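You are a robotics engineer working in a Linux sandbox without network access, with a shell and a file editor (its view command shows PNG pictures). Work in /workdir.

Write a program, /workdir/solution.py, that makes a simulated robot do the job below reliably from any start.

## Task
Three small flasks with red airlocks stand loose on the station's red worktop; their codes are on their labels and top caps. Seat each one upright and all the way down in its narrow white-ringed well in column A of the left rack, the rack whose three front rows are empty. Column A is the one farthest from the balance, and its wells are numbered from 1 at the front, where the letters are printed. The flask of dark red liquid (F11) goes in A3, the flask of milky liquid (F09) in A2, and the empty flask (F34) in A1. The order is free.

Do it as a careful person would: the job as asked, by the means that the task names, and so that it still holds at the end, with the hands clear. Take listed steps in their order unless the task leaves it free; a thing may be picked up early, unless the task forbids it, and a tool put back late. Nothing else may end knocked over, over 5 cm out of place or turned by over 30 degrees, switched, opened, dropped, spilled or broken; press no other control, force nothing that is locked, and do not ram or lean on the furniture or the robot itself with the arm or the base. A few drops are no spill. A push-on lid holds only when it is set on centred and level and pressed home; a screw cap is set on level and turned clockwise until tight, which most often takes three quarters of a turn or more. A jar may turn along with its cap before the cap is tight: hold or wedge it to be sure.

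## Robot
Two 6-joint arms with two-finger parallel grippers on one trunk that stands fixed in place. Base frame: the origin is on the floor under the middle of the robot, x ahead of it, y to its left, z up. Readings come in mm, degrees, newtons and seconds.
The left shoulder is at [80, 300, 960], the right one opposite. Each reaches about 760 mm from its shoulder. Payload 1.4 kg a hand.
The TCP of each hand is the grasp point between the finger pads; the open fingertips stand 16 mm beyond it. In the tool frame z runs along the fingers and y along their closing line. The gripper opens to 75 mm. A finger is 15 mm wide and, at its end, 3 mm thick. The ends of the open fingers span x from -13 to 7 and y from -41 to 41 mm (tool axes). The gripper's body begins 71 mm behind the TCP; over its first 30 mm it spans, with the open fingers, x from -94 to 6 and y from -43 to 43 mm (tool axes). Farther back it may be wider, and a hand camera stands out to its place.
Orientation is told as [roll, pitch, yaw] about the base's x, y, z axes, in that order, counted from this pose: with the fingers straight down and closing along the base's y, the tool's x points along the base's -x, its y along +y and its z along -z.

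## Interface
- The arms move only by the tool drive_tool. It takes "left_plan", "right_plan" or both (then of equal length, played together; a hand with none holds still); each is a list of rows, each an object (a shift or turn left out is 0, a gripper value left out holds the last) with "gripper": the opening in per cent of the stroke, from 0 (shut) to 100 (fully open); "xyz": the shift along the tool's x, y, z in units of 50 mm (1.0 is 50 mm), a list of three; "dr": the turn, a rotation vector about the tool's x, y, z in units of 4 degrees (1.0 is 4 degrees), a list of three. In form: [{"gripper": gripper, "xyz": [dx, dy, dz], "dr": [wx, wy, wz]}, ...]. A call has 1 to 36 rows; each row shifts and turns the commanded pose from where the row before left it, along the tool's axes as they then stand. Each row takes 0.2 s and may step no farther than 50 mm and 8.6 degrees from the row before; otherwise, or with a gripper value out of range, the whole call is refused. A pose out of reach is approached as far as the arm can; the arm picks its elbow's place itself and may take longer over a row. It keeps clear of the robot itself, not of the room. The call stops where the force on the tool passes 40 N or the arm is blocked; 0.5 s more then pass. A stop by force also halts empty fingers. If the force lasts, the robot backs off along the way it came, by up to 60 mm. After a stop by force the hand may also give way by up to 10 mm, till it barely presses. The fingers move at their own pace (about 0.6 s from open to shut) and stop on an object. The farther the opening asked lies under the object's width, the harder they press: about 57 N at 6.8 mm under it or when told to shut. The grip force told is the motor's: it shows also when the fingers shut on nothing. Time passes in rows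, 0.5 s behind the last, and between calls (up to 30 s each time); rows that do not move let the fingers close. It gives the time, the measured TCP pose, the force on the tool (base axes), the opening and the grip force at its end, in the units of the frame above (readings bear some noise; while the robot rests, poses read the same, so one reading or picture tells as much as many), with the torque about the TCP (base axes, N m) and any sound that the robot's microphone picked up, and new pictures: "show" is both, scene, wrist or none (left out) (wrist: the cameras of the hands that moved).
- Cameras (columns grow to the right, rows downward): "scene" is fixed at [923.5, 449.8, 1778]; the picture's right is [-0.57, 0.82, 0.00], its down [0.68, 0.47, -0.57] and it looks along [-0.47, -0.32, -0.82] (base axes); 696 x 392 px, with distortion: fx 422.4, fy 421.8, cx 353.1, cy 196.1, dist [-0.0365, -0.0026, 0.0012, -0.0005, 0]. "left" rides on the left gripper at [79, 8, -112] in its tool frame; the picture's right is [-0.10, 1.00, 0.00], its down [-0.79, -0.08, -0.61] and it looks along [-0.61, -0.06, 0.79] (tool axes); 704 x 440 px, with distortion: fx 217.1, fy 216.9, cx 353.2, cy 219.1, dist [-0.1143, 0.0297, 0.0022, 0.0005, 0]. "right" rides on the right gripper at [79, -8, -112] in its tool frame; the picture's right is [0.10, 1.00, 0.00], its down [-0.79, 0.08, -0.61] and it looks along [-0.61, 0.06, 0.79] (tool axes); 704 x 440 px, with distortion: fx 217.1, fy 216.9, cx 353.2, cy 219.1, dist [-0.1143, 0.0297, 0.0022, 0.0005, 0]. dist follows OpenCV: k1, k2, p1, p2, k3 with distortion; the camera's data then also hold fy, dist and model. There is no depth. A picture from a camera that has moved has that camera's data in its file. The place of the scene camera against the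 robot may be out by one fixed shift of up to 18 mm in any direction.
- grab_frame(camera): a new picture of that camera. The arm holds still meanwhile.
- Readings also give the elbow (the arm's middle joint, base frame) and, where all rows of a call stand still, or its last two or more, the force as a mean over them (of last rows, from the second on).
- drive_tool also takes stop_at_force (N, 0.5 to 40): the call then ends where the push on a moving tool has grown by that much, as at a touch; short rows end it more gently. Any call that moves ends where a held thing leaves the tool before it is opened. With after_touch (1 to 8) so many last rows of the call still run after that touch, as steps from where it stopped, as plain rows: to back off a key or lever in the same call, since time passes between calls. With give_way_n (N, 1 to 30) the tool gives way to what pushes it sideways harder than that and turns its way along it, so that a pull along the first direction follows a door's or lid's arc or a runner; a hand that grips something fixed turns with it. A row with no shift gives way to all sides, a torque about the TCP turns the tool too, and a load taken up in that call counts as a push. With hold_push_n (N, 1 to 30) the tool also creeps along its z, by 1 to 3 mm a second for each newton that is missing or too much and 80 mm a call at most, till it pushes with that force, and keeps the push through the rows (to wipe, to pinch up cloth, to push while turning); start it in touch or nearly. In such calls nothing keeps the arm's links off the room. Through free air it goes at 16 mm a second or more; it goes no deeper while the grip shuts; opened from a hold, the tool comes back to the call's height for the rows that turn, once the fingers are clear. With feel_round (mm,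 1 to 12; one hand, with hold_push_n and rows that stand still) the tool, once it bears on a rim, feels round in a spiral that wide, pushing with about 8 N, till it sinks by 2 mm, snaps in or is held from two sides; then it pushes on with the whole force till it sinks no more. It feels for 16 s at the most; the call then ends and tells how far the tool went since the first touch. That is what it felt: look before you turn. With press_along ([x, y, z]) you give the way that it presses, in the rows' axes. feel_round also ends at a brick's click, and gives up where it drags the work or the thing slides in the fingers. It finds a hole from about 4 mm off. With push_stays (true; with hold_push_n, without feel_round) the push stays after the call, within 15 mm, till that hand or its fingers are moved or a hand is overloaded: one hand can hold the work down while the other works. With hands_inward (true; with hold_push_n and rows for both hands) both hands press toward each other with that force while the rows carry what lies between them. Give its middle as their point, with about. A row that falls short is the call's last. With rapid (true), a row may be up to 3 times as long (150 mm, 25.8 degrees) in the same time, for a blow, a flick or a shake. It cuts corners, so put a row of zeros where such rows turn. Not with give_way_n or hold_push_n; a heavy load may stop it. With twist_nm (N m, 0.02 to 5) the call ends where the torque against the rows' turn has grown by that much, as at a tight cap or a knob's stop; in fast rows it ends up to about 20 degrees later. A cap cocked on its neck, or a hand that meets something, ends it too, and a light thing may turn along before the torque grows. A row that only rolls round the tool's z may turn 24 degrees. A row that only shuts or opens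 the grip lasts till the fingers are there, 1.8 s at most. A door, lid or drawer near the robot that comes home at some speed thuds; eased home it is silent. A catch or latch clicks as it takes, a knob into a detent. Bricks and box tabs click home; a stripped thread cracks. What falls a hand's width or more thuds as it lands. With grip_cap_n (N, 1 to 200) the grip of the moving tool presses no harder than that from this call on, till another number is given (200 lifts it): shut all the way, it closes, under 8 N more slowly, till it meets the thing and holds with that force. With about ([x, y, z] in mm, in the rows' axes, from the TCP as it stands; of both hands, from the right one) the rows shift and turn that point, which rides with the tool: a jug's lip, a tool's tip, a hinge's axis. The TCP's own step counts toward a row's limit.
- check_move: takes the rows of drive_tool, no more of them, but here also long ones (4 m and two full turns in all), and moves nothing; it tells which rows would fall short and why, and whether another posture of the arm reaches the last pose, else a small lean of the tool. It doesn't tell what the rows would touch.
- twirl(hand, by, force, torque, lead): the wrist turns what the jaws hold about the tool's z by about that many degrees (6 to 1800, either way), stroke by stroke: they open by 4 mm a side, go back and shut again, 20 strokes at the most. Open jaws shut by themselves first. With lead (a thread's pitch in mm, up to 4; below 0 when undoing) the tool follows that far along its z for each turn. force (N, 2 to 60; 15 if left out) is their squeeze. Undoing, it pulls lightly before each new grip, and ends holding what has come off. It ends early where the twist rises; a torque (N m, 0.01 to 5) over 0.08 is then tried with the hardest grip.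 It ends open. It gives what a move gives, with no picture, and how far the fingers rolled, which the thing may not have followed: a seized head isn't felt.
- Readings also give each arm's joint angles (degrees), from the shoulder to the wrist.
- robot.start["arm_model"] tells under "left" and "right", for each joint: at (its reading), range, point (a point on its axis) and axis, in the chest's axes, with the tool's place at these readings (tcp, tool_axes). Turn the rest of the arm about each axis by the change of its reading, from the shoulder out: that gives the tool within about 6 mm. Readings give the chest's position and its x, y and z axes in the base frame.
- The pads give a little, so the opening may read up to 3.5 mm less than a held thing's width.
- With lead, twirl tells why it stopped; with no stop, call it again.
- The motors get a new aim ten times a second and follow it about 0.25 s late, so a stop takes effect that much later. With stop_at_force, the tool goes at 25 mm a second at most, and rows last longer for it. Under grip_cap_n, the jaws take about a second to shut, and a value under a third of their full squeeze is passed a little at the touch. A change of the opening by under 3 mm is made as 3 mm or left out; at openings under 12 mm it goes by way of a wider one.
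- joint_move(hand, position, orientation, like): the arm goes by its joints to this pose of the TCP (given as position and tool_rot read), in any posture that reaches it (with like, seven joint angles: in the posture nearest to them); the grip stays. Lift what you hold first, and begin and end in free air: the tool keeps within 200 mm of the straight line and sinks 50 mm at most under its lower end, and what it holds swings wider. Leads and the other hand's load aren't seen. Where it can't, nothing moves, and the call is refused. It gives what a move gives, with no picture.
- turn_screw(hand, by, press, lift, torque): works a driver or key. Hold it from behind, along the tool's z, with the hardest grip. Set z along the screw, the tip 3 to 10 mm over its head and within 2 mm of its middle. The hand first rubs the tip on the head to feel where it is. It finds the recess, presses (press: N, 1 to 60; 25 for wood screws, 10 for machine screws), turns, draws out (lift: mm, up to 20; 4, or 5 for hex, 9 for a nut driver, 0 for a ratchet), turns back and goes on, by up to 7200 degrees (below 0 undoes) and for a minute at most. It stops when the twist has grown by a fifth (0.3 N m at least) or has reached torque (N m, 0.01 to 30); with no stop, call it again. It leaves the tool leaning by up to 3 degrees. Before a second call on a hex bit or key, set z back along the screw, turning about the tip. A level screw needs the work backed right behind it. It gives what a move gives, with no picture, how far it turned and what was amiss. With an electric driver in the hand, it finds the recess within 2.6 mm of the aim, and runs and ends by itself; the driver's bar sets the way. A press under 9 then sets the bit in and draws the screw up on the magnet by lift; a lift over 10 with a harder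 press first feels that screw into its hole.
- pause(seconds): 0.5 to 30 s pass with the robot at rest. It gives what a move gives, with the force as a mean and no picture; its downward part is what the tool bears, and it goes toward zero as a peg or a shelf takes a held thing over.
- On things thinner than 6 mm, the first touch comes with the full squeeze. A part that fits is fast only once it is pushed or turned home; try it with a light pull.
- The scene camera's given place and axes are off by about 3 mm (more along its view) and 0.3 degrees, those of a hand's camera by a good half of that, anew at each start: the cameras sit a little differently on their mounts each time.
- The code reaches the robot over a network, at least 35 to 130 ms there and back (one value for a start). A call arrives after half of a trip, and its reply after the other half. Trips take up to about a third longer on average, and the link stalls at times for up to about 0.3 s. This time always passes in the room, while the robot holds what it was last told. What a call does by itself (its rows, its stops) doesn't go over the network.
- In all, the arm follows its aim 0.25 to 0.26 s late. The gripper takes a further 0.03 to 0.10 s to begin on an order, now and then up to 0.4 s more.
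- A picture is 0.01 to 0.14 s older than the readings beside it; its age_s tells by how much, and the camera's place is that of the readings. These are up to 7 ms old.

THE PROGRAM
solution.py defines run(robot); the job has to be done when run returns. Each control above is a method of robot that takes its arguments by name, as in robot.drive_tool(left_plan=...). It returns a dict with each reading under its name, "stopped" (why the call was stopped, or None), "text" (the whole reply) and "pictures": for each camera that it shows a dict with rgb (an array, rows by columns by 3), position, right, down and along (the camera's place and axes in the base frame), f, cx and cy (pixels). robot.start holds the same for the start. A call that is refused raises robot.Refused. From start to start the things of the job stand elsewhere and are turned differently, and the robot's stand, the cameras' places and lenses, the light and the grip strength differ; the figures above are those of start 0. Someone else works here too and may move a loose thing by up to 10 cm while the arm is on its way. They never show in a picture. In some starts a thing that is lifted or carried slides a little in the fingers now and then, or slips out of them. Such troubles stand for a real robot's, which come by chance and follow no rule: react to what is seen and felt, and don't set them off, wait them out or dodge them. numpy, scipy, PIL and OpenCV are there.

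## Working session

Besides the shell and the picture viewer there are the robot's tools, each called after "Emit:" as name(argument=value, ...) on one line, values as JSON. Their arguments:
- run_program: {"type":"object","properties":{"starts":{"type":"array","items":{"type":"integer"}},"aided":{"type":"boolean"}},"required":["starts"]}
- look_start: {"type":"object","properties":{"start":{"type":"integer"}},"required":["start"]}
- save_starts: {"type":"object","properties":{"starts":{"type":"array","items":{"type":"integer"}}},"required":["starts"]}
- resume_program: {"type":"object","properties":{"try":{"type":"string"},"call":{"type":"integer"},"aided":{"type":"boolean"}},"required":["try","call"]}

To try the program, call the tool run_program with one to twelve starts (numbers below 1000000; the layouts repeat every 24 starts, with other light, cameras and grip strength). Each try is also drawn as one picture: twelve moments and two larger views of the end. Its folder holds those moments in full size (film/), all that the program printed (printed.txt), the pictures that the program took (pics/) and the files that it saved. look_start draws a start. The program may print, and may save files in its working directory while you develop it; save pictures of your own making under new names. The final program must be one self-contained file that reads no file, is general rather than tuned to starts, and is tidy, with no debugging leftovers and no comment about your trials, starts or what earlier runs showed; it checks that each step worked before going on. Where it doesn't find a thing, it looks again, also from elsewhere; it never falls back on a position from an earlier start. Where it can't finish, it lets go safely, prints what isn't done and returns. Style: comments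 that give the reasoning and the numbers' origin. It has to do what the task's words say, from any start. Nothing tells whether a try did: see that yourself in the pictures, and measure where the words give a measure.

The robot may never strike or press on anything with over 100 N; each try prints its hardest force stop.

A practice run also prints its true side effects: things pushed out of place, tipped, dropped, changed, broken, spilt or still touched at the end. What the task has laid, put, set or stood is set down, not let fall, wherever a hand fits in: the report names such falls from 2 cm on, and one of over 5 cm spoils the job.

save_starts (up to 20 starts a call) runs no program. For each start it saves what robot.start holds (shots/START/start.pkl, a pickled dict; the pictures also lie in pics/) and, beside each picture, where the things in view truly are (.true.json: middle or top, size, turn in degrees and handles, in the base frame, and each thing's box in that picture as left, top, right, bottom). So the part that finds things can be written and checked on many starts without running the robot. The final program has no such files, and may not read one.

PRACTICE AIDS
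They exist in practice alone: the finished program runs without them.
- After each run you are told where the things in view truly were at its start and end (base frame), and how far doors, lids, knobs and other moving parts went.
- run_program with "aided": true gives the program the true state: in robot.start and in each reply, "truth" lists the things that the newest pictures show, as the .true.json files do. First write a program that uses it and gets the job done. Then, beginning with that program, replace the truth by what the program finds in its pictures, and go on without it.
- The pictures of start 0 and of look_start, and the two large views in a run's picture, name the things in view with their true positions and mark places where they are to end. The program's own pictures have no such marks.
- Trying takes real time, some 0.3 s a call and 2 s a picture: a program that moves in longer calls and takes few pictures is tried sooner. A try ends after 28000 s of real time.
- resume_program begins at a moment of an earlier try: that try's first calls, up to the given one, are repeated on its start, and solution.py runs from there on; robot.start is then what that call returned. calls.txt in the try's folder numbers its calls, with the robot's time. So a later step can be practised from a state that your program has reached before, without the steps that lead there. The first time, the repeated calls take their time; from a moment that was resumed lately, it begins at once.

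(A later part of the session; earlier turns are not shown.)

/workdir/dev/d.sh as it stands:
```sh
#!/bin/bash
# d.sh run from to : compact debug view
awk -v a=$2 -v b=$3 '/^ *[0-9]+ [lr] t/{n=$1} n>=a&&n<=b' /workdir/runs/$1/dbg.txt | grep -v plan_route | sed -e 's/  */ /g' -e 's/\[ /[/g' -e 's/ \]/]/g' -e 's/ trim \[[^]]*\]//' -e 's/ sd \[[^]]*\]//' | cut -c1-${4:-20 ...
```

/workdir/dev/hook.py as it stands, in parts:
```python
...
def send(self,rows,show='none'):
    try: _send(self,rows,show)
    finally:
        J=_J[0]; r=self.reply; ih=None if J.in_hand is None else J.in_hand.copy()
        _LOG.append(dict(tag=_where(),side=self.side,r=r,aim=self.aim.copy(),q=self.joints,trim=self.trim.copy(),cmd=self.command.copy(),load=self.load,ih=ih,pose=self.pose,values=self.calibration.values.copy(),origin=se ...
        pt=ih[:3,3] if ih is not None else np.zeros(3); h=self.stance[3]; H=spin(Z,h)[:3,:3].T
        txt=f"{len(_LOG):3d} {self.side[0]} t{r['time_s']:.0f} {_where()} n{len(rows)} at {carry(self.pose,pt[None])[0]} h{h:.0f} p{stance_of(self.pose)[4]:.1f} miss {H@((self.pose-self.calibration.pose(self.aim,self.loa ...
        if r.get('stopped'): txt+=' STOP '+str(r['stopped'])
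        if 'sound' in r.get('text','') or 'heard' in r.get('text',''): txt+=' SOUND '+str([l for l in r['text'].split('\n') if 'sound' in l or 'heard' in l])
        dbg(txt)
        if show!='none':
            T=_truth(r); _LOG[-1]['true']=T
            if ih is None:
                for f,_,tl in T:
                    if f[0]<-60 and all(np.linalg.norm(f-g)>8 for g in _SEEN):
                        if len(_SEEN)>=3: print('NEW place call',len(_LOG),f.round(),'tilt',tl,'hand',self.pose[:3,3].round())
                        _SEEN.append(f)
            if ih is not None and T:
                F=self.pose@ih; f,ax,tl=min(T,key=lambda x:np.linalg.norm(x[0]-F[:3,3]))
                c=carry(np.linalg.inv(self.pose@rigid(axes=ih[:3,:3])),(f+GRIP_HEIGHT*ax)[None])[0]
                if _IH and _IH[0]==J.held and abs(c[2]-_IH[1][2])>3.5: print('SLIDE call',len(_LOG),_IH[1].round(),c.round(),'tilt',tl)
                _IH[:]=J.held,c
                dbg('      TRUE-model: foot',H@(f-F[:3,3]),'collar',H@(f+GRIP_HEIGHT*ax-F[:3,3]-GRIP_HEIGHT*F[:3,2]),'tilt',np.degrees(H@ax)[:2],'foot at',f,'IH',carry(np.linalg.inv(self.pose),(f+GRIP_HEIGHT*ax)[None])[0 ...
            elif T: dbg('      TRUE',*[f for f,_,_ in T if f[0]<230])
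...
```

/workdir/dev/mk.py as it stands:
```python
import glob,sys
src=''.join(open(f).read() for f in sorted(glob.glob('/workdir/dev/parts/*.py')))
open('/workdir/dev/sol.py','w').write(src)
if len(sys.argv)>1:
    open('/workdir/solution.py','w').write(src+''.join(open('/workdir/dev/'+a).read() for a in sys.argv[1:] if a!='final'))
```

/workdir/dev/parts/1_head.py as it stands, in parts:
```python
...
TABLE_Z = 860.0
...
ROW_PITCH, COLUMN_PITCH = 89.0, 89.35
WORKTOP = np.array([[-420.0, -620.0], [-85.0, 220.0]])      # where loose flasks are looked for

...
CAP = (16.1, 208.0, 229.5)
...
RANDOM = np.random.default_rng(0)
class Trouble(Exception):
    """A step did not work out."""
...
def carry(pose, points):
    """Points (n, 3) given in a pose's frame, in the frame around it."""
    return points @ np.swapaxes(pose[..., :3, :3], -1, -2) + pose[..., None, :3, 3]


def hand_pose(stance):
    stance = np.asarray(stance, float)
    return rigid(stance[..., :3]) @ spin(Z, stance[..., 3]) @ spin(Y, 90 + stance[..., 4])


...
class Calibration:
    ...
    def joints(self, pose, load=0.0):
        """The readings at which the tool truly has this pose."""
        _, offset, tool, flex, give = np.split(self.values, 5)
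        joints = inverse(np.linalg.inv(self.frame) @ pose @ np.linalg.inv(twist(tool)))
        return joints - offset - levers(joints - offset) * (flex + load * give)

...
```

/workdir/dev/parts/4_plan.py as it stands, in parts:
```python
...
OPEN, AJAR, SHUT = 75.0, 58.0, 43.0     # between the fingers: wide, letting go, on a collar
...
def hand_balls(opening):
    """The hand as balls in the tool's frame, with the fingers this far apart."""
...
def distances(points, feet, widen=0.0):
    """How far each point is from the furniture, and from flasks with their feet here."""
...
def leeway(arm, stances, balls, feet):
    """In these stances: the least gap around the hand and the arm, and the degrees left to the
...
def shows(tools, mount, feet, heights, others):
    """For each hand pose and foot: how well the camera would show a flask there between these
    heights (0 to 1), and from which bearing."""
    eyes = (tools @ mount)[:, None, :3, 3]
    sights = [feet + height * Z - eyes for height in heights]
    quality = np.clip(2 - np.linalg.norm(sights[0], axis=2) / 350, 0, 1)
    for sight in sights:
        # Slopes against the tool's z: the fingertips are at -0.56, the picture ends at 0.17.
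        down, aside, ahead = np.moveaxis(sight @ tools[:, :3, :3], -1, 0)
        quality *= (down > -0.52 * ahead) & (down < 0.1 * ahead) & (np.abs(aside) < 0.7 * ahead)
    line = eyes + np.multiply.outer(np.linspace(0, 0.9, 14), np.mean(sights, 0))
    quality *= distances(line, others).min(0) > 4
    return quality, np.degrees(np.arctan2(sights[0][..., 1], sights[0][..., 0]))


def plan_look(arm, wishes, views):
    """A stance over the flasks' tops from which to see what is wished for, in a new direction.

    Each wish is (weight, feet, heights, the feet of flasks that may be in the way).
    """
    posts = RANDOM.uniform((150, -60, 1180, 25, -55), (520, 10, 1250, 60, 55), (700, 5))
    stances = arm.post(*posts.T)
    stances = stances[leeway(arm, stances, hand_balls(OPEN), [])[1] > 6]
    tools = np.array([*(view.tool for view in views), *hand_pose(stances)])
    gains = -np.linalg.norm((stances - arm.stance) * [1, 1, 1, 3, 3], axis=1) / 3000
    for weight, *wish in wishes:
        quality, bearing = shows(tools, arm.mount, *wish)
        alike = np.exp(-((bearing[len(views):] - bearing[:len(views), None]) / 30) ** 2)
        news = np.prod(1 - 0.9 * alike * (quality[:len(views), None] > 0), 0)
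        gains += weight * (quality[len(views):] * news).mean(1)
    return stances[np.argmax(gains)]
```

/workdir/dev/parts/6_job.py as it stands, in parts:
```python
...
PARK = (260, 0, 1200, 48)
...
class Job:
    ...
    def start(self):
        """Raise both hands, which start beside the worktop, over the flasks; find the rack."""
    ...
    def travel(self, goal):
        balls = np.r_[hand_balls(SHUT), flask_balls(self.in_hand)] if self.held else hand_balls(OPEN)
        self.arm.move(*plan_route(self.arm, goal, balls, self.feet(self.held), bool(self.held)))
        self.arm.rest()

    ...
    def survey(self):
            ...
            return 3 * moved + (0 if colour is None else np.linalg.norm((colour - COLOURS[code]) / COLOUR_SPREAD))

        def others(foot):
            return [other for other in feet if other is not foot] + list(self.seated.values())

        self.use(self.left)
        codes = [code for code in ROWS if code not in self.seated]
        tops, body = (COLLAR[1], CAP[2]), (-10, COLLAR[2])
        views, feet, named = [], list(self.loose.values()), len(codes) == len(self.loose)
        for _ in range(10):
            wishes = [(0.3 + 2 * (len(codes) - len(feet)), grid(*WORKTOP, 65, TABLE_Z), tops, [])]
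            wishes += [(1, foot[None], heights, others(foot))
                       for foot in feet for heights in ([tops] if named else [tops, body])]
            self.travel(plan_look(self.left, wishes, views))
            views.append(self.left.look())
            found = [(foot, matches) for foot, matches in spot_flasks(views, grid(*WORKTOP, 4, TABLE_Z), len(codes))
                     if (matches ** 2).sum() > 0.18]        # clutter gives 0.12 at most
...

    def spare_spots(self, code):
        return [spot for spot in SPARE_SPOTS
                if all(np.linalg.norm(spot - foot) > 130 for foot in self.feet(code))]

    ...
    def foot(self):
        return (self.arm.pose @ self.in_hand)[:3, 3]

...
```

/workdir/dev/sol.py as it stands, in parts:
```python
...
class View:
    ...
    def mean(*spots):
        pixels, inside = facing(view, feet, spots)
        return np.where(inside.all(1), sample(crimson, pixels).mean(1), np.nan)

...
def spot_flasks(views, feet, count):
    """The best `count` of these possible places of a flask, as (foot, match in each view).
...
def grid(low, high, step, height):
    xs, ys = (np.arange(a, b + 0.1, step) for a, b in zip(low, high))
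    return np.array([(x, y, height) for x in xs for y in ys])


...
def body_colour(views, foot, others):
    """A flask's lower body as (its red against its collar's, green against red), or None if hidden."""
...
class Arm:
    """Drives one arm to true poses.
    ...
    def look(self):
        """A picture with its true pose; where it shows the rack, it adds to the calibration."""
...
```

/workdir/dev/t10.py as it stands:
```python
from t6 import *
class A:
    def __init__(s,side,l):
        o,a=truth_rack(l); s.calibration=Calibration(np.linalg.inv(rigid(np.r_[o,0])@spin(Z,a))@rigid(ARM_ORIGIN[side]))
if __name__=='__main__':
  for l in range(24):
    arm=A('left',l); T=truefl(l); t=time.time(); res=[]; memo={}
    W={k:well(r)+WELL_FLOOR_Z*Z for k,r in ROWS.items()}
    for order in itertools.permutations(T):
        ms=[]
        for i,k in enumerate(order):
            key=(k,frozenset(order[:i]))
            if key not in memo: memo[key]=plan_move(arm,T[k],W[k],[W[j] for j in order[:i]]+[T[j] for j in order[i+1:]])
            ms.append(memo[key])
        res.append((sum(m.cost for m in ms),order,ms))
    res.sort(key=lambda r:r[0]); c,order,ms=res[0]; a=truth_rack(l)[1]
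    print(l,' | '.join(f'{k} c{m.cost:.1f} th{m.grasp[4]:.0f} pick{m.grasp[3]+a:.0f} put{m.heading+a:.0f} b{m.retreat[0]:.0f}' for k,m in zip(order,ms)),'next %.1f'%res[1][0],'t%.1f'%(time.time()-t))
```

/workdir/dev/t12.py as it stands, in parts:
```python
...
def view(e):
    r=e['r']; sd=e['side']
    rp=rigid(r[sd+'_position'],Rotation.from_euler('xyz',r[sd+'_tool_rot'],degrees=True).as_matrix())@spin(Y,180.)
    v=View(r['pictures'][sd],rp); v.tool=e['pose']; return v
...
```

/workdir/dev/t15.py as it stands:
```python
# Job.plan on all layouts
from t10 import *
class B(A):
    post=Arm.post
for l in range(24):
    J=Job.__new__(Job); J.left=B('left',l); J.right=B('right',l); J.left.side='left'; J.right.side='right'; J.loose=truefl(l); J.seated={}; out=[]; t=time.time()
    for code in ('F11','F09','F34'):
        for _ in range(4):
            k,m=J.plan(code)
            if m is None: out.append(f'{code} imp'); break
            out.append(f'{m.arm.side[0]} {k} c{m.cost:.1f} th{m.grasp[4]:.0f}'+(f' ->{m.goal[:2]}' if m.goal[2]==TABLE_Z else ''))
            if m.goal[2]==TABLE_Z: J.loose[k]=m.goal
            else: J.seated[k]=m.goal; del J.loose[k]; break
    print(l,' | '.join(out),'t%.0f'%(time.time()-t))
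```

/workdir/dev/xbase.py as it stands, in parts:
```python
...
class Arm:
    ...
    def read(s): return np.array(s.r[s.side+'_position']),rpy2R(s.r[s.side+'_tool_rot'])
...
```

```bash
cd /workdir; sed -i 's/^SPARE_SPOTS = .*/SPARE_SPOTS = grid((-280, -340), (-130, 60), 50, TABLE_Z)   # well inside the worktop'"'"'s edges/' dev/parts/6_job.py; python dev/mk.py hook.py; cd dev; python t15.py | grep "\->"
```

```text
4 r F11 c0.5 th30 ->[-130. -140.] | l F11 c1.2 th25 | l F09 c0.1 th35 | l F34 c0.0 th40 t1
13 r F11 c2.8 th15 ->[-280.   10.] | l F11 c1.2 th25 | l F09 c0.1 th35 | l F34 c0.0 th40 t4
21 r F11 c2.0 th20 ->[-280. -290.] | l F11 c1.2 th25 | l F09 c0.5 th35 | l F34 c0.0 th40 t4
```

Emit:
run_program(starts=[4,6,13,21], aided=true)

```text
start 4: the program ran to its end; ended at 456 s after 296 calls; force stops 0; side effects: none; picture: runs/017_start4/film.png
truly, at the start (base frame, mm): small fermentation flask middle [577.0, -110.0, 939.0], turned 77.0 degrees; small fermentation flask middle [517.0, -7.0, 939.0], turned 159.0 degrees; left rack well A2 top [596.0, 367.0, 893.0], turned -45.0 degrees; small fermentation flask middle [295.0, 162.0, 939.0], turned 16.0 degrees; left rack well A1 top [533.0, 304.0, 893.0], turned -45.0 degrees; airlock middle [292.0, 173.0, 1041.0], turned 16.0 degrees; vent cap middle [292.0, 173.0, 1076.0], turned 16.0 degrees; left rack cable middle [500.0, 433.0, 907.0]; airlock middle [566.0, -107.0, 1041.0], turned 77.0 degrees; vent cap middle [566.0, -107.0, 1077.0], turned 77.0 degrees; airlock middle [513.0, -18.0, 1044.0], turned 159.0 degrees; vent cap middle [513.0, -18.0, 1082.0], turned 159.0 degrees
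truly, at the end (base frame, mm): small fermentation flask middle [670.0, 437.0, 972.0], turned 128.0 degrees; small fermentation flask middle [595.0, 376.0, 972.0], turned -159.0 degrees; small fermentation flask middle [543.0, 296.0, 972.0], turned 44.0 degrees; left rack well A1 top [533.0, 304.0, 893.0], turned -45.0 degrees; vent cap middle [536.0, 305.0, 1109.0], turned 44.0 degrees; airlock middle [536.0, 305.0, 1074.0], turned 44.0 degrees; vent cap middle [599.0, 365.0, 1115.0], turned -159.0 degrees; airlock middle [599.0, 365.0, 1077.0], turned -159.0 degrees; left coolant valve middle [416.0, 390.0, 890.0], turned to 0.0 degrees (shut 0.0, open 90.0); left rack cable middle [500.0, 433.0, 907.0]; vent cap middle [661.0, 430.0, 1110.0], turned 128.0 degrees; airlock middle [661.0, 430.0, 1074.0], turned 128.0 degrees
truly, parts that move: left coolant valve turns from 0 (shut) to 90 (open) degrees: 0 at the start, 0 to 0 on the way, 0 at the end; balance tare key slides from 0 (shut) to 2 (open) mm: -0 at the start, -0 to -0 on the way, -0 at the end; balance power key slides from 0 (shut) to 2 (open) mm: -0 at the start, -0 to -0 on the way, -0 at the end
not all loose flasks are seen
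NEW place call 101 [-179. -200.  860.] tilt 0 hand [-193. -150. 1109.]
not all loose flasks are seen

start 6: the program ran to its end; ended at 261 s after 170 calls; force stops 0; side effects: none; picture: runs/017_start6/film.png
truly, at the start (base frame, mm): small fermentation flask middle [485.0, -76.0, 939.0], turned -17.0 degrees; small fermentation flask middle [463.0, 129.0, 939.0], turned -72.0 degrees; small fermentation flask middle [379.0, 256.0, 939.0], turned -143.0 degrees; left coolant valve middle [416.0, 390.0, 890.0], turned to 0.0 degrees (shut 0.0, open 90.0); left rack cable middle [500.0, 433.0, 907.0]; airlock middle [385.0, 247.0, 1041.0], turned -143.0 degrees; vent cap middle [385.0, 247.0, 1076.0], turned -143.0 degrees; airlock middle [488.0, -65.0, 1041.0], turned -17.0 degrees; vent cap middle [488.0, -65.0, 1077.0], turned -17.0 degrees; airlock middle [474.0, 133.0, 1044.0], turned -72.0 degrees; vent cap middle [474.0, 133.0, 1082.0], turned -72.0 degrees
truly, at the end (base frame, mm): small fermentation flask middle [668.0, 422.0, 972.0], turned 36.0 degrees; small fermentation flask middle [590.0, 361.0, 972.0], turned -53.0 degrees; small fermentation flask middle [527.0, 312.0, 972.0], turned -133.0 degrees; left rack well A1 top [533.0, 304.0, 893.0], turned -45.0 degrees; vent cap middle [535.0, 304.0, 1109.0], turned -133.0 degrees; airlock middle [535.0, 304.0, 1074.0], turned -133.0 degrees; vent cap middle [599.0, 367.0, 1115.0], turned -53.0 degrees; airlock middle [599.0, 367.0, 1077.0], turned -53.0 degrees; left coolant valve middle [416.0, 390.0, 890.0], turned to 0.0 degrees (shut 0.0, open 90.0); left rack cable middle [500.0, 433.0, 907.0]; vent cap middle [661.0, 431.0, 1110.0], turned 36.0 degrees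; airlock middle [661.0, 431.0, 1074.0], turned 36.0 degrees
truly, parts that move: left coolant valve turns from 0 (shut) to 90 (open) degrees: 0 at the start, 0 to 0 on the way, 0 at the end; balance tare key slides from 0 (shut) to 2 (open) mm: -0 at the start, -0 to -0 on the way, -0 at the end; balance power key slides from 0 (shut) to 2 (open) mm: -0 at the start, -0 to -0 on the way, -0 at the end
not all loose flasks are seen

start 13: the program ran to its end; ended at 250 s after 160 calls; force stops 0; side effects: none; picture: runs/017_start13/film.png
truly, at the start (base frame, mm): small fermentation flask middle [731.0, -98.0, 939.0], turned 52.0 degrees; small fermentation flask middle [453.0, -34.0, 939.0], turned -68.0 degrees; small fermentation flask middle [461.0, 139.0, 939.0], turned -121.0 degrees; left coolant valve middle [416.0, 390.0, 890.0], turned to 0.0 degrees (shut 0.0, open 90.0); left rack cable middle [500.0, 433.0, 907.0]; airlock middle [471.0, 133.0, 1041.0], turned -121.0 degrees; vent cap middle [471.0, 133.0, 1076.0], turned -121.0 degrees; airlock middle [464.0, -30.0, 1044.0], turned -68.0 degrees; vent cap middle [464.0, -30.0, 1082.0], turned -68.0 degrees; airlock middle [722.0, -91.0, 1041.0], turned 52.0 degrees; vent cap middle [722.0, -91.0, 1077.0], turned 52.0 degrees
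truly, at the end (base frame, mm): small fermentation flask middle [668.0, 440.0, 972.0], turned 136.0 degrees; small fermentation flask middle [594.0, 359.0, 972.0], turned -22.0 degrees; small fermentation flask middle [525.0, 306.0, 972.0], turned -99.0 degrees; left rack well A1 top [533.0, 304.0, 893.0], turned -45.0 degrees; vent cap middle [536.0, 305.0, 1109.0], turned -99.0 degrees; airlock middle [536.0, 305.0, 1074.0], turned -99.0 degrees; vent cap middle [598.0, 369.0, 1115.0], turned -22.0 degrees; airlock middle [598.0, 369.0, 1077.0], turned -22.0 degrees; left coolant valve middle [416.0, 390.0, 890.0], turned to 0.0 degrees (shut 0.0, open 90.0); left rack cable middle [500.0, 433.0, 907.0]; vent cap middle [660.0, 432.0, 1110.0], turned 136.0 degrees; airlock middle [660.0, 432.0, 1074.0], turned 136.0 degrees
truly, parts that move: left coolant valve turns from 0 (shut) to 90 (open) degrees: 0 at the start, 0 to 0 on the way, 0 at the end; balance test key slides from 0 (shut) to 2 (open) mm: -0 at the start, -0 to -0 on the way, -0 at the end; balance tare key slides from 0 (shut) to 2 (open) mm: -0 at the start, -0 to -0 on the way, -0 at the end; balance power key slides from 0 (shut) to 2 (open) mm: -0 at the start, -0 to -0 on the way, -0 at the end; balance log key slides from 0 (shut) to 2 (open) mm: -0 at the start, -0 to -0 on the way, -0 at the end
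SLIDE call 48 [-0.  0. -3.] [  2.  -2. -12.] tilt 2
NEW place call 57 [-268.   13.  860.] tilt 0 hand [-322.    2. 1116.]
SLIDE call 77 [ 2. -3. -9.] [ 2. -1.  4.] tilt 0

start 21: the program ran to its end; ended at 289 s after 187 calls; force stops 0; side effects: none; picture: runs/017_start21/film.png
truly, at the start (base frame, mm): small fermentation flask middle [691.0, -69.0, 939.0], turned -97.0 degrees; small fermentation flask middle [445.0, 100.0, 939.0], turned -144.0 degrees; left rack well A2 top [596.0, 367.0, 893.0], turned -45.0 degrees; small fermentation flask middle [329.0, 125.0, 939.0], turned 145.0 degrees; left coolant valve middle [416.0, 390.0, 890.0], turned to 0.0 degrees (shut 0.0, open 90.0); left rack cable middle [500.0, 433.0, 907.0]; airlock middle [322.0, 116.0, 1041.0], turned 145.0 degrees; vent cap middle [322.0, 116.0, 1076.0], turned 145.0 degrees; airlock middle [452.0, 91.0, 1044.0], turned -144.0 degrees; vent cap middle [452.0, 91.0, 1082.0], turned -144.0 degrees; airlock middle [702.0, -70.0, 1041.0], turned -97.0 degrees; vent cap middle [702.0, -70.0, 1077.0], turned -97.0 degrees
truly, at the end (base frame, mm): small fermentation flask middle [653.0, 424.0, 972.0], turned -49.0 degrees; small fermentation flask middle [588.0, 367.0, 972.0], turned -90.0 degrees; small fermentation flask middle [536.0, 316.0, 972.0], turned 180.0 degrees; left rack well A1 top [533.0, 304.0, 893.0], turned -45.0 degrees; vent cap middle [536.0, 305.0, 1109.0], turned 180.0 degrees; airlock middle [536.0, 305.0, 1074.0], turned 180.0 degrees; vent cap middle [599.0, 367.0, 1115.0], turned -90.0 degrees; airlock middle [599.0, 367.0, 1077.0], turned -90.0 degrees; left coolant valve middle [416.0, 390.0, 890.0], turned to 0.0 degrees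 (shut 0.0, open 90.0); left rack cable middle [500.0, 433.0, 907.0]; vent cap middle [661.0, 431.0, 1110.0], turned -49.0 degrees; airlock middle [661.0, 431.0, 1074.0], turned -49.0 degrees
truly, parts that move: left coolant valve turns from 0 (shut) to 90 (open) degrees: 0 at the start, 0 to 0 on the way, 0 at the end; balance tare key slides from 0 (shut) to 2 (open) mm: -0 at the start, -0 to -0 on the way, -0 at the end; balance power key slides from 0 (shut) to 2 (open) mm: -0 at the start, -0 to -0 on the way, -0 at the end; balance test key slides from 0 (shut) to 2 (open) mm: -0 at the start, -0 to -0 on the way, -0 at the end; balance log key slides from 0 (shut) to 2 (open) mm: -0 at the start, -0 to -0 on the way, -0 at the end
NEW place call 55 [-273. -291.  860.] tilt 0 hand [-319. -273. 1109.]
```

```bash
cd /workdir; for r in 017_start4 017_start6; do echo == $r; grep "spot_flasks\|plan_look\|PLAN\|body_col" runs/$r/dbg.txt | sed -e 's/\.0\b//g' -e 's/  */ /g' -e 's/, 860//g' -e 's/\(\.[0-9][0-9]\)[0-9]*/\1/g' -e 's/, /,/g' | awk '/body_col/{printf " %s",$2; next}{printf "\n%s",$0}' | cut -c1-230 | head -44; done
```

```text
== 017_start4

 plan_look [-185,-6,1189,-92,33]
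 spot_flasks [([-244,-232],[59]),([-156,-208],[16]),([-88,-128],[15])]
 plan_look [-294,52,1201,-67,40]
 spot_flasks [([-244,-216],[58,56]),([-268,-312],[1,55]),([-200,12],[0,26])]
 plan_look [-389,7,1211,-62,31]
 spot_flasks [([-244,-216],[58,56,60]),([-268,-312],[1,55,62]),([-260,-120],[0,0,26])]
 plan_look [-71,-28,1200,-91,26]
 spot_flasks [([-244,-216],[58,56,60,63]),([-268,-312],[1,55,62,50]),([-260,-120],[0,0,26,0])]
 plan_look [-425,-112,1205,-64,28]
 spot_flasks [([-244,-216],[58,56,60,63,51]),([-268,-312],[1,55,62,50,63]),([-260,-120],[0,0,26,0,0])]
 plan_look [-254,91,1189,-85,41]
 spot_flasks [([-244,-216],[58,56,60,63,51,53]),([-268,-312],[1,55,62,50,63,43]),([-260,-120],[0,0,26,0,0,0])]
 plan_look [-279,106,1195,-84,32]
 spot_flasks [([-244,-216],[58,56,60,63,51,53,55]),([-268,-312],[1,55,62,50,63,43,47]),([-260,-120],[0,0,26,0,0,0,0])]
 plan_look [-344,87,1189,-78,40]
 spot_flasks [([-240,-216],[56,57,58,61,54,56,53,64]),([-268,-312],[1,55,62,45,63,45,47,60]),([-260,-120],[0,0,26,0,0,0,0,0])]
 plan_look [-311,145,1196,-72,34]
 spot_flasks [([-240,-216],[56,57,58,61,54,56,53,64,51]),([-268,-312],[1,55,62,45,63,45,47,60,28]),([-264,72],[0,0,0,0,0,0,0,0,38])]
 plan_look [-345,119,1190,-102,38]
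 spot_flasks [([-240,-216],[56,57,58,61,54,56,53,64,51,58]),([-268,-312],[1,55,62,45,63,45,47,60,28,53]),([-264,72],[0,0,0,0,0,0,0,0,38,0])]
 plan_look [-335,-33,1193,-66,35]
 spot_flasks [([-244,-216],[65]),([-268,-312],[59]),([-232,-136],[29])]
 plan_look [-168,79,1188,-88,37]
 spot_flasks [([-244,-216],[65,57]),([-268,-312],[59,5]),([-232,-136],[29,0])]
 plan_look [-329,69,1190,-76,41]
 spot_flasks [([-244,-216],[65,57,56]),([-268,-312],[59,5,57]),([-232,-136],[29,0,0])]
 plan_look [-99,-59,1195,-99,27]
 spot_flasks [([-244,-216],[65,57,56,64]),([-268,-312],[59,5,57,53]),([-232,-136],[29,0,0,0])]
 plan_look [-312,-32,1204,-97,38]
 spot_flasks [([-244,-216],[65,57,56,64,56]),([-268,-316],[56,3,58,54,54]),([-232,-136],[29,0,0,0,0])]
 plan_look [-460,-143,1185,-70,24]
 spot_flasks [([-244,-216],[65,57,56,64,56,58]),([-268,-316],[56,3,58,54,54,63]),([-232,-136],[29,0,0,0,0,0])]
 plan_look [-263,172,1189,-58,32]
 spot_flasks [([-240,-216],[64,57,57,62,56,56,54]),([-268,-316],[56,3,58,51,54,63,30]),([-268,80],[0,0,0,0,0,0,49])] [0.56,0.72] [-0.5,0.28] None
 PLAN F09 (np.float64(0),'left',[-240,-216,1012,-78,40],[-180,-190],-72)
 spot_flasks [([-238,-212],[57])]
 plan_look [-323,-120,1190,-64,34]
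 spot_flasks [([-264,-320],[57]),([-180,-200],[52]),([-112,-220],[17])]
 plan_look [-200,-45,1193,-83,33]
 spot_flasks [([-268,-316],[56,65]),([-180,-204],[51,52]),([-88,-152],[0,18])]
 plan_look [-120,-25,1185,-99,33]
 spot_flasks [([-268,-312],[57,63,61]),([-180,-200],[52,49,63]),([-116,-208],[13,0,13])]
 plan_look [-256,85,1188,-64,36]
== 017_start6

 plan_look [-303,8,1199,-69,28]
 spot_flasks [([-164,-76],[53]),([-296,-228],[52]),([-216,-108],[25])]
 plan_look [-284,32,1200,-91,38]
 spot_flasks [([-296,-228],[52,60]),([-164,-80],[51,53]),([-216,-108],[25,0])]
 plan_look [-412,32,1200,-78,39]
 spot_flasks [([-296,-228],[52,60,52]),([-164,-80],[51,53,53]),([-148,-144],[0,0,28])]
 plan_look [-70,117,1211,-77,28]
 spot_flasks [([-292,-228],[50,58,53,62]),([-164,-80],[51,53,53,38]),([-148,-144],[0,0,28,8])]
 plan_look [-391,14,1198,-48,22]
 spot_flasks [([-292,-228],[50,58,53,62,63]),([-164,-80],[51,53,53,38,53]),([-148,-144],[0,0,28,8,0])]
 plan_look [-122,125,1192,-75,36]
 spot_flasks [([-292,-228],[50,58,53,62,63,62]),([-164,-76],[53,45,54,42,54,42]),([-136,60],[0,0,0,0,0,37])]
 plan_look [-278,106,1204,-84,31]
 spot_flasks [([-292,-228],[50,58,53,62,63,62,50]),([-164,-76],[53,45,54,42,54,42,47]),([-136,60],[0,0,0,0,0,37,0])]
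 plan_look [-404,-65,1199,-53,26]
 spot_flasks [([-292,-228],[50,58,53,62,63,62,50,61]),([-164,-80],[51,53,53,38,53,39,48,52]),([-136,60],[0,0,0,0,0,37,0,0])]
 plan_look [-335,45,1198,-55,33]
 spot_flasks [([-292,-228],[50,58,53,62,63,62,50,61,56]),([-164,-80],[51,53,53,38,53,39,48,52,49]),([-144,60],[0,0,0,0,0,36,0,0,52])] [-0.41,0.37] None None
 plan_look [-372,19,1201,-75,39]
 spot_flasks [([-292,-228],[50,58,53,62,63,62,50,61,56,56]),([-164,-80],[51,53,53,38,53,39,48,52,49,53]),([-144,60],[0,0,0,0,0,36,0,0,52,0])] [-0.41,0.38] None None
 plan_look [-340,-34,1203,-67,32]
 spot_flasks [([-292,-232],[60]),([-160,-80],[55]),([-232,-140],[28])]
 plan_look [-304,57,1204,-94,39]
 spot_flasks [([-292,-228],[59,53]),([-164,-84],[54,50]),([-232,-140],[28,0])]
 plan_look [-98,59,1206,-72,35]
 spot_flasks [([-292,-228],[59,53,68]),([-164,-80],[52,49,59]),([-232,-140],[28,0,0])]
 plan_look [-177,-41,1205,-101,26]
 spot_flasks [([-292,-228],[59,53,68,68]),([-164,-80],[52,49,59,0]),([-232,-140],[28,0,0,0])]
 plan_look [-374,22,1213,-72,32]
 spot_flasks [([-292,-228],[59,53,68,68,57]),([-164,-80],[52,49,59,0,54]),([-232,-140],[28,0,0,0,19])]
 plan_look [-268,47,1198,-89,40]
 spot_flasks [([-292,-228],[59,53,68,68,57,59]),([-164,-80],[52,49,59,0,54,48]),([-232,-140],[28,0,0,0,19,0])]
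 plan_look [-264,175,1199,-59,30]
 spot_flasks [([-292,-228],[59,53,68,68,57,59,11]),([-164,-80],[52,49,59,0,54,48,52]),([-148,72],[0,0,0,0,0,0,57])] [-0.44,0.38] [0.43,0.73] None
 PLAN F11 (np.float64(1.8),'left',[-292,-228,1012,-85,20],[178,0,893],-33)
 spot_flasks [([-288,-252],[57])]
 plan_look [-297,104,1202,-56,33]
 spot_flasks [([-148,64],[53]),([-160,-76],[51])] None None
 plan_look [-132,29,1192,-94,32]
 spot_flasks [([-164,-76],[51,57]),([-148,64],[53,0])] None None
 plan_look [-194,199,1201,-50,32]
 spot_flasks [([-164,-76],[51,57,57]),([-144,68],[52,0,50])] [0.52,0.72] None
 PLAN F09 (np.float64(0.6),'left',[-164,-76,1012,-56,30],[89,0,893],-38)
```

```bash
cd /workdir; python - <<'E'
p='dev/parts/4_plan.py'; s=open(p).read()
a=s.index('def plan_look(')
s=s[:a]+'''def plan_look(arm, wishes, views, feet):
    """A stance over the flasks' tops from which to see what is wished for and not yet seen.

    Each wish is (weight, feet, heights, the feet of flasks that may be in the way).
    """
    stances = arm.post(*RANDOM.uniform((100, -60, 1135, 22, -55), (520, 10, 1230, 58, 55), (1500, 5)).T)
    balls = hand_balls(OPEN)
    gaps, margins = leeway(arm, stances, balls, feet)
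    lowest = (carry(hand_pose(stances), balls[:, :3])[..., 2] - balls[:, 3]).min(1)
    stances = stances[(gaps > 25) & (margins > 1) & (lowest > TABLE_Z + CAP[2] + 25)]
    tools = np.array([*(view.tool for view in views), *hand_pose(stances)])
    gains = -np.linalg.norm((stances - arm.stance) * [1, 1, 1, 3, 3], axis=1) / 3000
    for weight, *wish in wishes:
        quality, bearing = shows(tools, arm.mount, *wish)
        alike = np.exp(-((bearing[len(views):] - bearing[:len(views), None]) / 30) ** 2)
        news = np.prod(1 - (0.7 + 0.25 * alike) * (quality[:len(views), None] > 0), 0)
        gain = (quality[len(views):] * news).sum(1)
        gains += weight * gain / (gain.max() + 1e-9)
    return stances[np.argmax(gains)]
'''
s=s.replace("quality = np.clip(2 - np.linalg.norm(sights[0], axis=2) / 350, 0, 1)","quality = np.clip(2 - np.linalg.norm(sights[0], axis=2) / 350, 0, 1)    # too small beyond 0.7 m")
s=s.replace('''    line = eyes + np.multiply.outer(np.linspace(0, 0.9, 14), np.mean(sights, 0))
    quality *= distances(line, others).min(0) > 4
''','''    if others:
        line = eyes + np.multiply.outer(np.linspace(0, 0.9, 14), 0.8 * sights[0] + 0.2 * sights[1])
        quality *= distances(line, others).min(0) > 4
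''')
open(p,'w').write(s)
p='dev/parts/1_head.py'; s=open(p).read()
s=s.replace("[[-420.0, -620.0], [-85.0, 220.0]]","[[-400.0, -520.0], [-85.0, 200.0]]")
open(p,'w').write(s)
p='dev/parts/6_job.py'; s=open(p).read()
a=s.index("        views, feet, named = [], list"); b=s.index("    def spare_spots(")
s=s[:a]+'''        views, feet, named = [], list(self.loose.values()), True
        unsure, unnamed = feet, []
        for _ in range(12):
            wishes = [(3, grid(*WORKTOP, 45, TABLE_Z), tops, [])] * (len(feet) < len(codes))
            wishes += [(1, foot[None], tops, others(foot)) for foot in unsure]
            wishes += [(1, foot[None], body, others(foot)) for foot in unnamed]
            self.travel(plan_look(self.left, wishes, views, self.feet()))
            views.append(self.left.look())
            found = [(foot, matches) for foot, matches in spot_flasks(views, grid(*WORKTOP, 4, TABLE_Z), len(codes))
                     if (matches ** 2).sum() > 0.16]        # clutter gives 0.12 at most
            feet = [foot for foot, _ in found]
            # One view alone leaves a flask's distance open by a centimetre.
            unsure = [foot for foot, matches in found if (matches > 0.3).sum() < 2 and len(views) < 6]
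            colours = [body_colour(views, foot, others(foot)) for foot in feet]
            ranking = sorted((sum(map(misfit, names, feet, colours)), names)
                             for names in itertools.permutations(codes))
            named = len(codes) == 1 or ranking[1][0] - ranking[0][0] > 2.5
            unnamed = [] if named else [foot for foot, colour in zip(feet, colours) if colour is None] or feet
            if len(feet) == len(codes) and named and not unsure:
                self.loose = dict(zip(ranking[0][1], feet))
                return
        raise Trouble("not all loose flasks are seen")

'''+s[b:]
s=s.replace("views, feet, named = [], list(self.loose.values()), True\n        unsure, unnamed = feet, []","feet = unsure = list(self.loose.values())\n        views, unnamed = [], []")
open(p,'w').write(s)
E
cat > dev/t16.py <<'E'
# coverage of the worktop by successive looks
from t10 import *
class B(A):
    post=Arm.post
st=pickle.load(open('../shots/0/start.pkl','rb')) if False else pickle.load(open('/workdir/shots/0/start.pkl','rb'))
class R: start=st
arm=B('left',0); arm.side='left'; arm.mount=Arm(R,'left').mount; arm.stance=arm.post(*PARK)
class V: pass
views=[]; cells=grid(*WORKTOP,45,TABLE_Z); first=np.zeros(len(cells),int)
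for k in range(6):
    t=time.time(); s=plan_look(arm,[(3,cells,(140,230),[])],views,[]); v=V(); v.tool=hand_pose(s); views.append(v); arm.stance=s
    q,_=shows(v.tool[None],arm.mount,cells,(140,230),[]); first[(first==0)&(q[0]>0.3)]=k+1; print(s.round(),arm.calibration.joints(v.tool).round(),round(time.time()-t,1))
print(np.unique(cells[:,1]).astype(int).tolist()); print(first.reshape(len(np.unique(cells[:,0])),-1))
E
python dev/mk.py hook.py; cd dev; python t16.py
```

```text
[-322.   94. 1153.  -61.   32.] [-62. -32. 101.  64. -38. -29.] 0.0
[-279.  208. 1157.  -61.   38.] [-30. -47.  98.  79. -11.  -9.] 0.0
[-216. -173. 1178. -111.   23.] [-21.  25.  49.  47.  41.  22.] 0.0
[-233.   32. 1164. -115.   36.] [-8. -5. 76. 75. 45. 47.] 0.0
[-379.  172. 1137. -110.   47.] [-54. -39.  98.  78.   7.   8.] 0.0
[-389. -169. 1164.  -67.   34.] [-59.  29.  39.  62. -29. -22.] 0.0
[-520, -475, -430, -385, -340, -295, -250, -205, -160, -115, -70, -25, 20, 65, 110, 155, 200]
[[3 3 3 3 1 1 1 1 1 1 1 1 4 0 5 5 0]
 [3 3 3 3 1 1 1 1 1 1 1 1 2 2 2 5 0]
 [3 3 3 3 1 1 1 1 1 1 1 1 1 2 2 5 0]
 [3 3 3 3 1 1 1 1 1 1 1 1 1 1 2 2 0]
 [3 3 3 3 3 1 1 1 1 1 1 1 1 1 2 2 2]
 [3 3 3 3 3 1 1 1 1 1 1 1 1 1 1 2 2]
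 [3 3 3 3 4 1 1 1 1 1 1 1 1 1 2 2 2]
 [3 3 3 3 6 6 1 1 1 1 1 1 1 1 2 2 2]]
```

```bash
cd /workdir; dev/d.sh 017_start13 28 58 170 | grep -v "TRUE \["; sed -i 's/            if ih is None:/            if ih is None:\n                _IH.clear()/' dev/hook.py; python dev/mk.py hook.py
```

```text
 28 r t47 step/use n1 at [-273.1 -149.6 1211.2] h-7 p29.8 miss [-0. -0.3 0.4] lag 1 e [-0. -0.1 0.1 -0.1 0. 0.1] w75.0
 29 r t48 step/use n1 at [-273.1 -149.6 1211.2] h-7 p29.8 miss [-0. -0.3 0.4] lag 1 e [-0. -0.1 0.1 -0.1 0. 0.1] w75.0
 30 r t53 step/take/travel n13 at [-190.3 -388.7 1115.] h-27 p15.4 miss [-1.5 -2.2 -2.5] lag 8 e [-0.2 -0.3 0.8 -0.1 -0.1 -0.3] w75.0
 31 r t54 step/take/travel n1 at [-190.2 -389.1 1117.8] h-27 p15.2 miss [-1.2 -2.4 0.3] lag 3 e [-0.2 -0.2 0.2 0.2 -0.2 -0.3] w75.0
 32 r t54 step/take/travel n1 at [-190.2 -389.1 1117.7] h-27 p15.1 miss [-1.2 -2.4 0.2] lag 3 e [-0.2 -0.3 0.4 -0. -0.2 -0.3] w75.0
 33 r t55 step/take n1 at [-190.1 -389. 1117.7] h-27 p15.1 miss [-1.1 -2.3 0.2] lag 3 e [-0.2 -0.3 0.4 -0. -0.2 -0.3] w75.0
 rack n153 innov [-1.5 -6.8 0.2 -0. -0. -0.3]
 spot_flasks [([-124.0, -422.0, 860.0], [56.0])]
 measure_flask [-140.1 -416.3 859.6] change [-16.9 -2.3 -0.4 0. 0. -0.] share 0.31
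 34 r t57 step/take n6 at [-160.2 -405.3 1066.1] h-27 p15.2 miss [-0.4 0.5 1.5] lag 4 e [0. 0. -0.5 0.6 -0.1 -0.2] w75.0
 35 r t58 step/take n1 at [-159.7 -405.8 1064.2] h-27 p14.8 miss [0.2 0.3 -0.5] lag 1 e [-0. -0. 0.3 -0.4 -0.3 -0.2] w75.0
 36 r t58 step/take n1 at [-159.7 -405.8 1064.1] h-27 p14.8 miss [0.2 0.3 -0.6] lag 1 e [-0. -0. 0.3 -0.4 -0.3 -0.2] w75.0
 37 r t59 step/take n1 at [-159.7 -405.8 1064.1] h-27 p14.8 miss [0.2 0.3 -0.6] lag 1 e [-0. -0. 0.3 -0.4 -0.3 -0.2] w75.0
 rack n108 innov [0.5 -2. -0.2 0.1 -0.1 0.]
 measure_flask [-145.3 -414. 858.9] change [-5.7 -0.3 -0.7 0. 0. -0.] share 0.38
 38 r t61 step/take n6 at [-146.4 -414.1 1011.3] h-27 p15.3 miss [-0.9 -0.6 -0.1] lag 9 e [-0. -0.2 0.1 0.3 0.2 -0.1] w75.0
 39 r t62 step/take n1 at [-146.5 -414.1 1012.9] h-27 p15.3 miss [-1.1 -0.7 1.5] lag 3 e [-0. -0.2 -0.2 0.6 0.2 -0.2] w75.0
 40 r t63 step/take n1 at [-146.5 -414.2 1012.7] h-27 p15.3 miss [-1. -0.7 1.3] lag 3 e [-0. -0.2 -0.2 0.6 0.2 -0.1] w75.0
 41 r t64 step/take n1 at [-146.4 -414.1 1012.7] h-27 p15.3 miss [-0.9 -0.6 1.3] lag 3 e [-0. -0.2 -0.2 0.6 0. -0.2] w75.0
 rack None
 measure_flask [-147.3 -412.6 857.5] change [-2.4 0.3 -1.4 0. 0. -0.] share 0.37
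 42 r t65 step/take n2 at [-145.9 -413.9 1014.3] h-27 p15.0 miss [-0.6 -0.2 2.9] lag 3 e [0.1 -0.2 -0.2 0.4 0.2 -0.2] w42.6
 43 r t66 step/take/check_hold n1 at [-147.8 -413.6 857.5] h-27 p15.0 miss [-0.5 -0.8 2.9] lag 3 e [0. -0.2 -0.2 0.4 0.1 -0.2] w42.6
 TRUE-model: foot [1.4 1.6 3.] collar [1.5 -1.1 3.] tilt [0. -0.8] foot at [-145.8 -412.8 860.5] IH [1.4 -1.1 -0.]
 rack None
 measure_flask [-148.2 -414.5 857.5] change [-0. -1. 0. 0. 0. -0.] share 0.26
 44 r t68 step/take n7 at [-145.8 -413.7 893.4] h-27 p15.0 miss [1.3 1. -1.2] lag 44 e [0. 0.4 -0.4 -0. -0. 0.1] w42.6
 45 r t69 step/take/check_hold n1 at [-145.9 -413.8 893.5] h-27 p15.0 miss [1.3 0.9 -1.1] lag 44 e [0. 0.4 -0.4 -0. -0. 0.1] w42.6
 TRUE-model: foot [1.7 4. 1.] collar [1.5 1.2 1.] tilt [-0.1 -1.2] foot at [-142.6 -410.9 894.5] IH [3.3 0.2 0.5]
 rack None
 measure_flask [-146. -413.8 893.8] change [0. -0.1 0.3 0. 0. -0.] share 0.25
 46 r t78 step/set_down/travel n38 at [-282. 12. 894.8] h12 p15.6 miss [-1.5 2.4 -5.2] lag 48 e [0.1 0.4 0.2 0. 0.1 0.4] w42.6
 47 r t79 step/set_down/travel n1 at [-282.1 11.6 895.1] h12 p15.6 miss [-1.7 2.1 -4.9] lag 45 e [0.1 0.4 0.1 0.1 -0.2 0.2] w42.6
 48 r t80 step/set_down/check_hold n1 at [-282.1 11.6 895.1] h12 p15.6 miss [-1.7 2.1 -4.9] lag 45 e [0.1 0.4 0.1 0.1 -0.2 0.2] w42.6
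 TRUE-model: foot [1. -0.3 -7.6] collar [3.3 -1. -7.6] tilt [1.5 -0.5] foot at [-281.1 11.6 887.5] IH [10.8 -2.2 4.5]
 rack None
 measure_flask [-282. 11.3 895.4] change [0. -0.4 0.3 0. 0. 0.] share 0.29
 49 r t82 step/set_down/lower n8 at [-270.8 13.2 867.5] h12 p12.9 miss [9.7 1.2 11.5] lag 24 e [0.1 -0.2 -0.6 -1.3 0.1 0.2] w42.6
 50 r t83 step/set_down/lower n4 at [-272.3 14.1 866.1] h12 p13.1 miss [8.4 2.3 10.1] lag 15 e [0.1 -0.2 -0.4 -1.2 -0.1 0.2] w42.6
 51 r t84 step/set_down/lower/check_hold n1 at [-272.5 14. 865.9] h12 p13.2 miss [8.1 2.3 9.8] lag 14 e [0.1 -0.2 -0.5 -1.1 -0. 0.2] w42.6
 TRUE-model: foot [2.6 -1.9 -5.4] collar [4.2 -1.8 -5.3] tilt [-1.1 -0.2] foot at [-269.6 12.7 860.5] IH [8.3 -3.3 4.5]
 rack None
 measure_flask [-272.4 13.7 865.6] change [-0. -0.3 -0.3 -0. -0. 0.] share 0.27
 52 r t86 step/release n2 at [-275.4 14.8 1022.8] h12 p13.1 miss [3.6 2.3 10.5] lag 15 e [0.2 -0.2 -0.6 -1.1 -0. 0.2] w57.7
 53 r t89 step/release n11 at [-322.3 1.9 1112.9] h12 p14.8 miss [0.2 -0.5 0.7] lag 8 e [-0.2 -0. -0. -0.1 -0.3 -0.] w57.7
 54 r t90 step/release n2 at [-322.2 0.9 1113.9] h12 p14.9 miss [-0. -1.4 1.7] lag 7 e [-0.1 -0. -0.4 0.4 0.1 -0.] w74.8
 55 r t91 step/release n1 at [-321.3 1. 1115.4] h12 p14.5 miss [0.9 -1.6 3.2] lag 2 e [-0.2 0. -0.4 -0.1 -0. -0.1] w74.8
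 56 r t92 step/release n1 at [-321.7 2.2 1115.5] h12 p14.5 miss [0.8 -0.3 3.3] lag 1 e [-0.1 0. -0.4 -0. -0.1 -0.1] w74.8
 57 r t92 step/release n1 at [-321.7 2.2 1115.5] h12 p14.5 miss [0.8 -0.3 3.3] lag 1 e [-0.1 0. -0.4 -0. -0.1 -0.1] w74.8
 rack None
 measure_flask [-273.7 13.4 868.] change [6.9 2. 8. 0. 0. -0.] share 0.42
 58 r t98 step/survey/use/travel n21 at [-580.3 -284.2 1196.3] h-44 p49.5 miss [1.2 -0.7 -0.2] lag 1 e [-0.2 0.3 -0.2 0. -0.1 -0.3] w74.8
```

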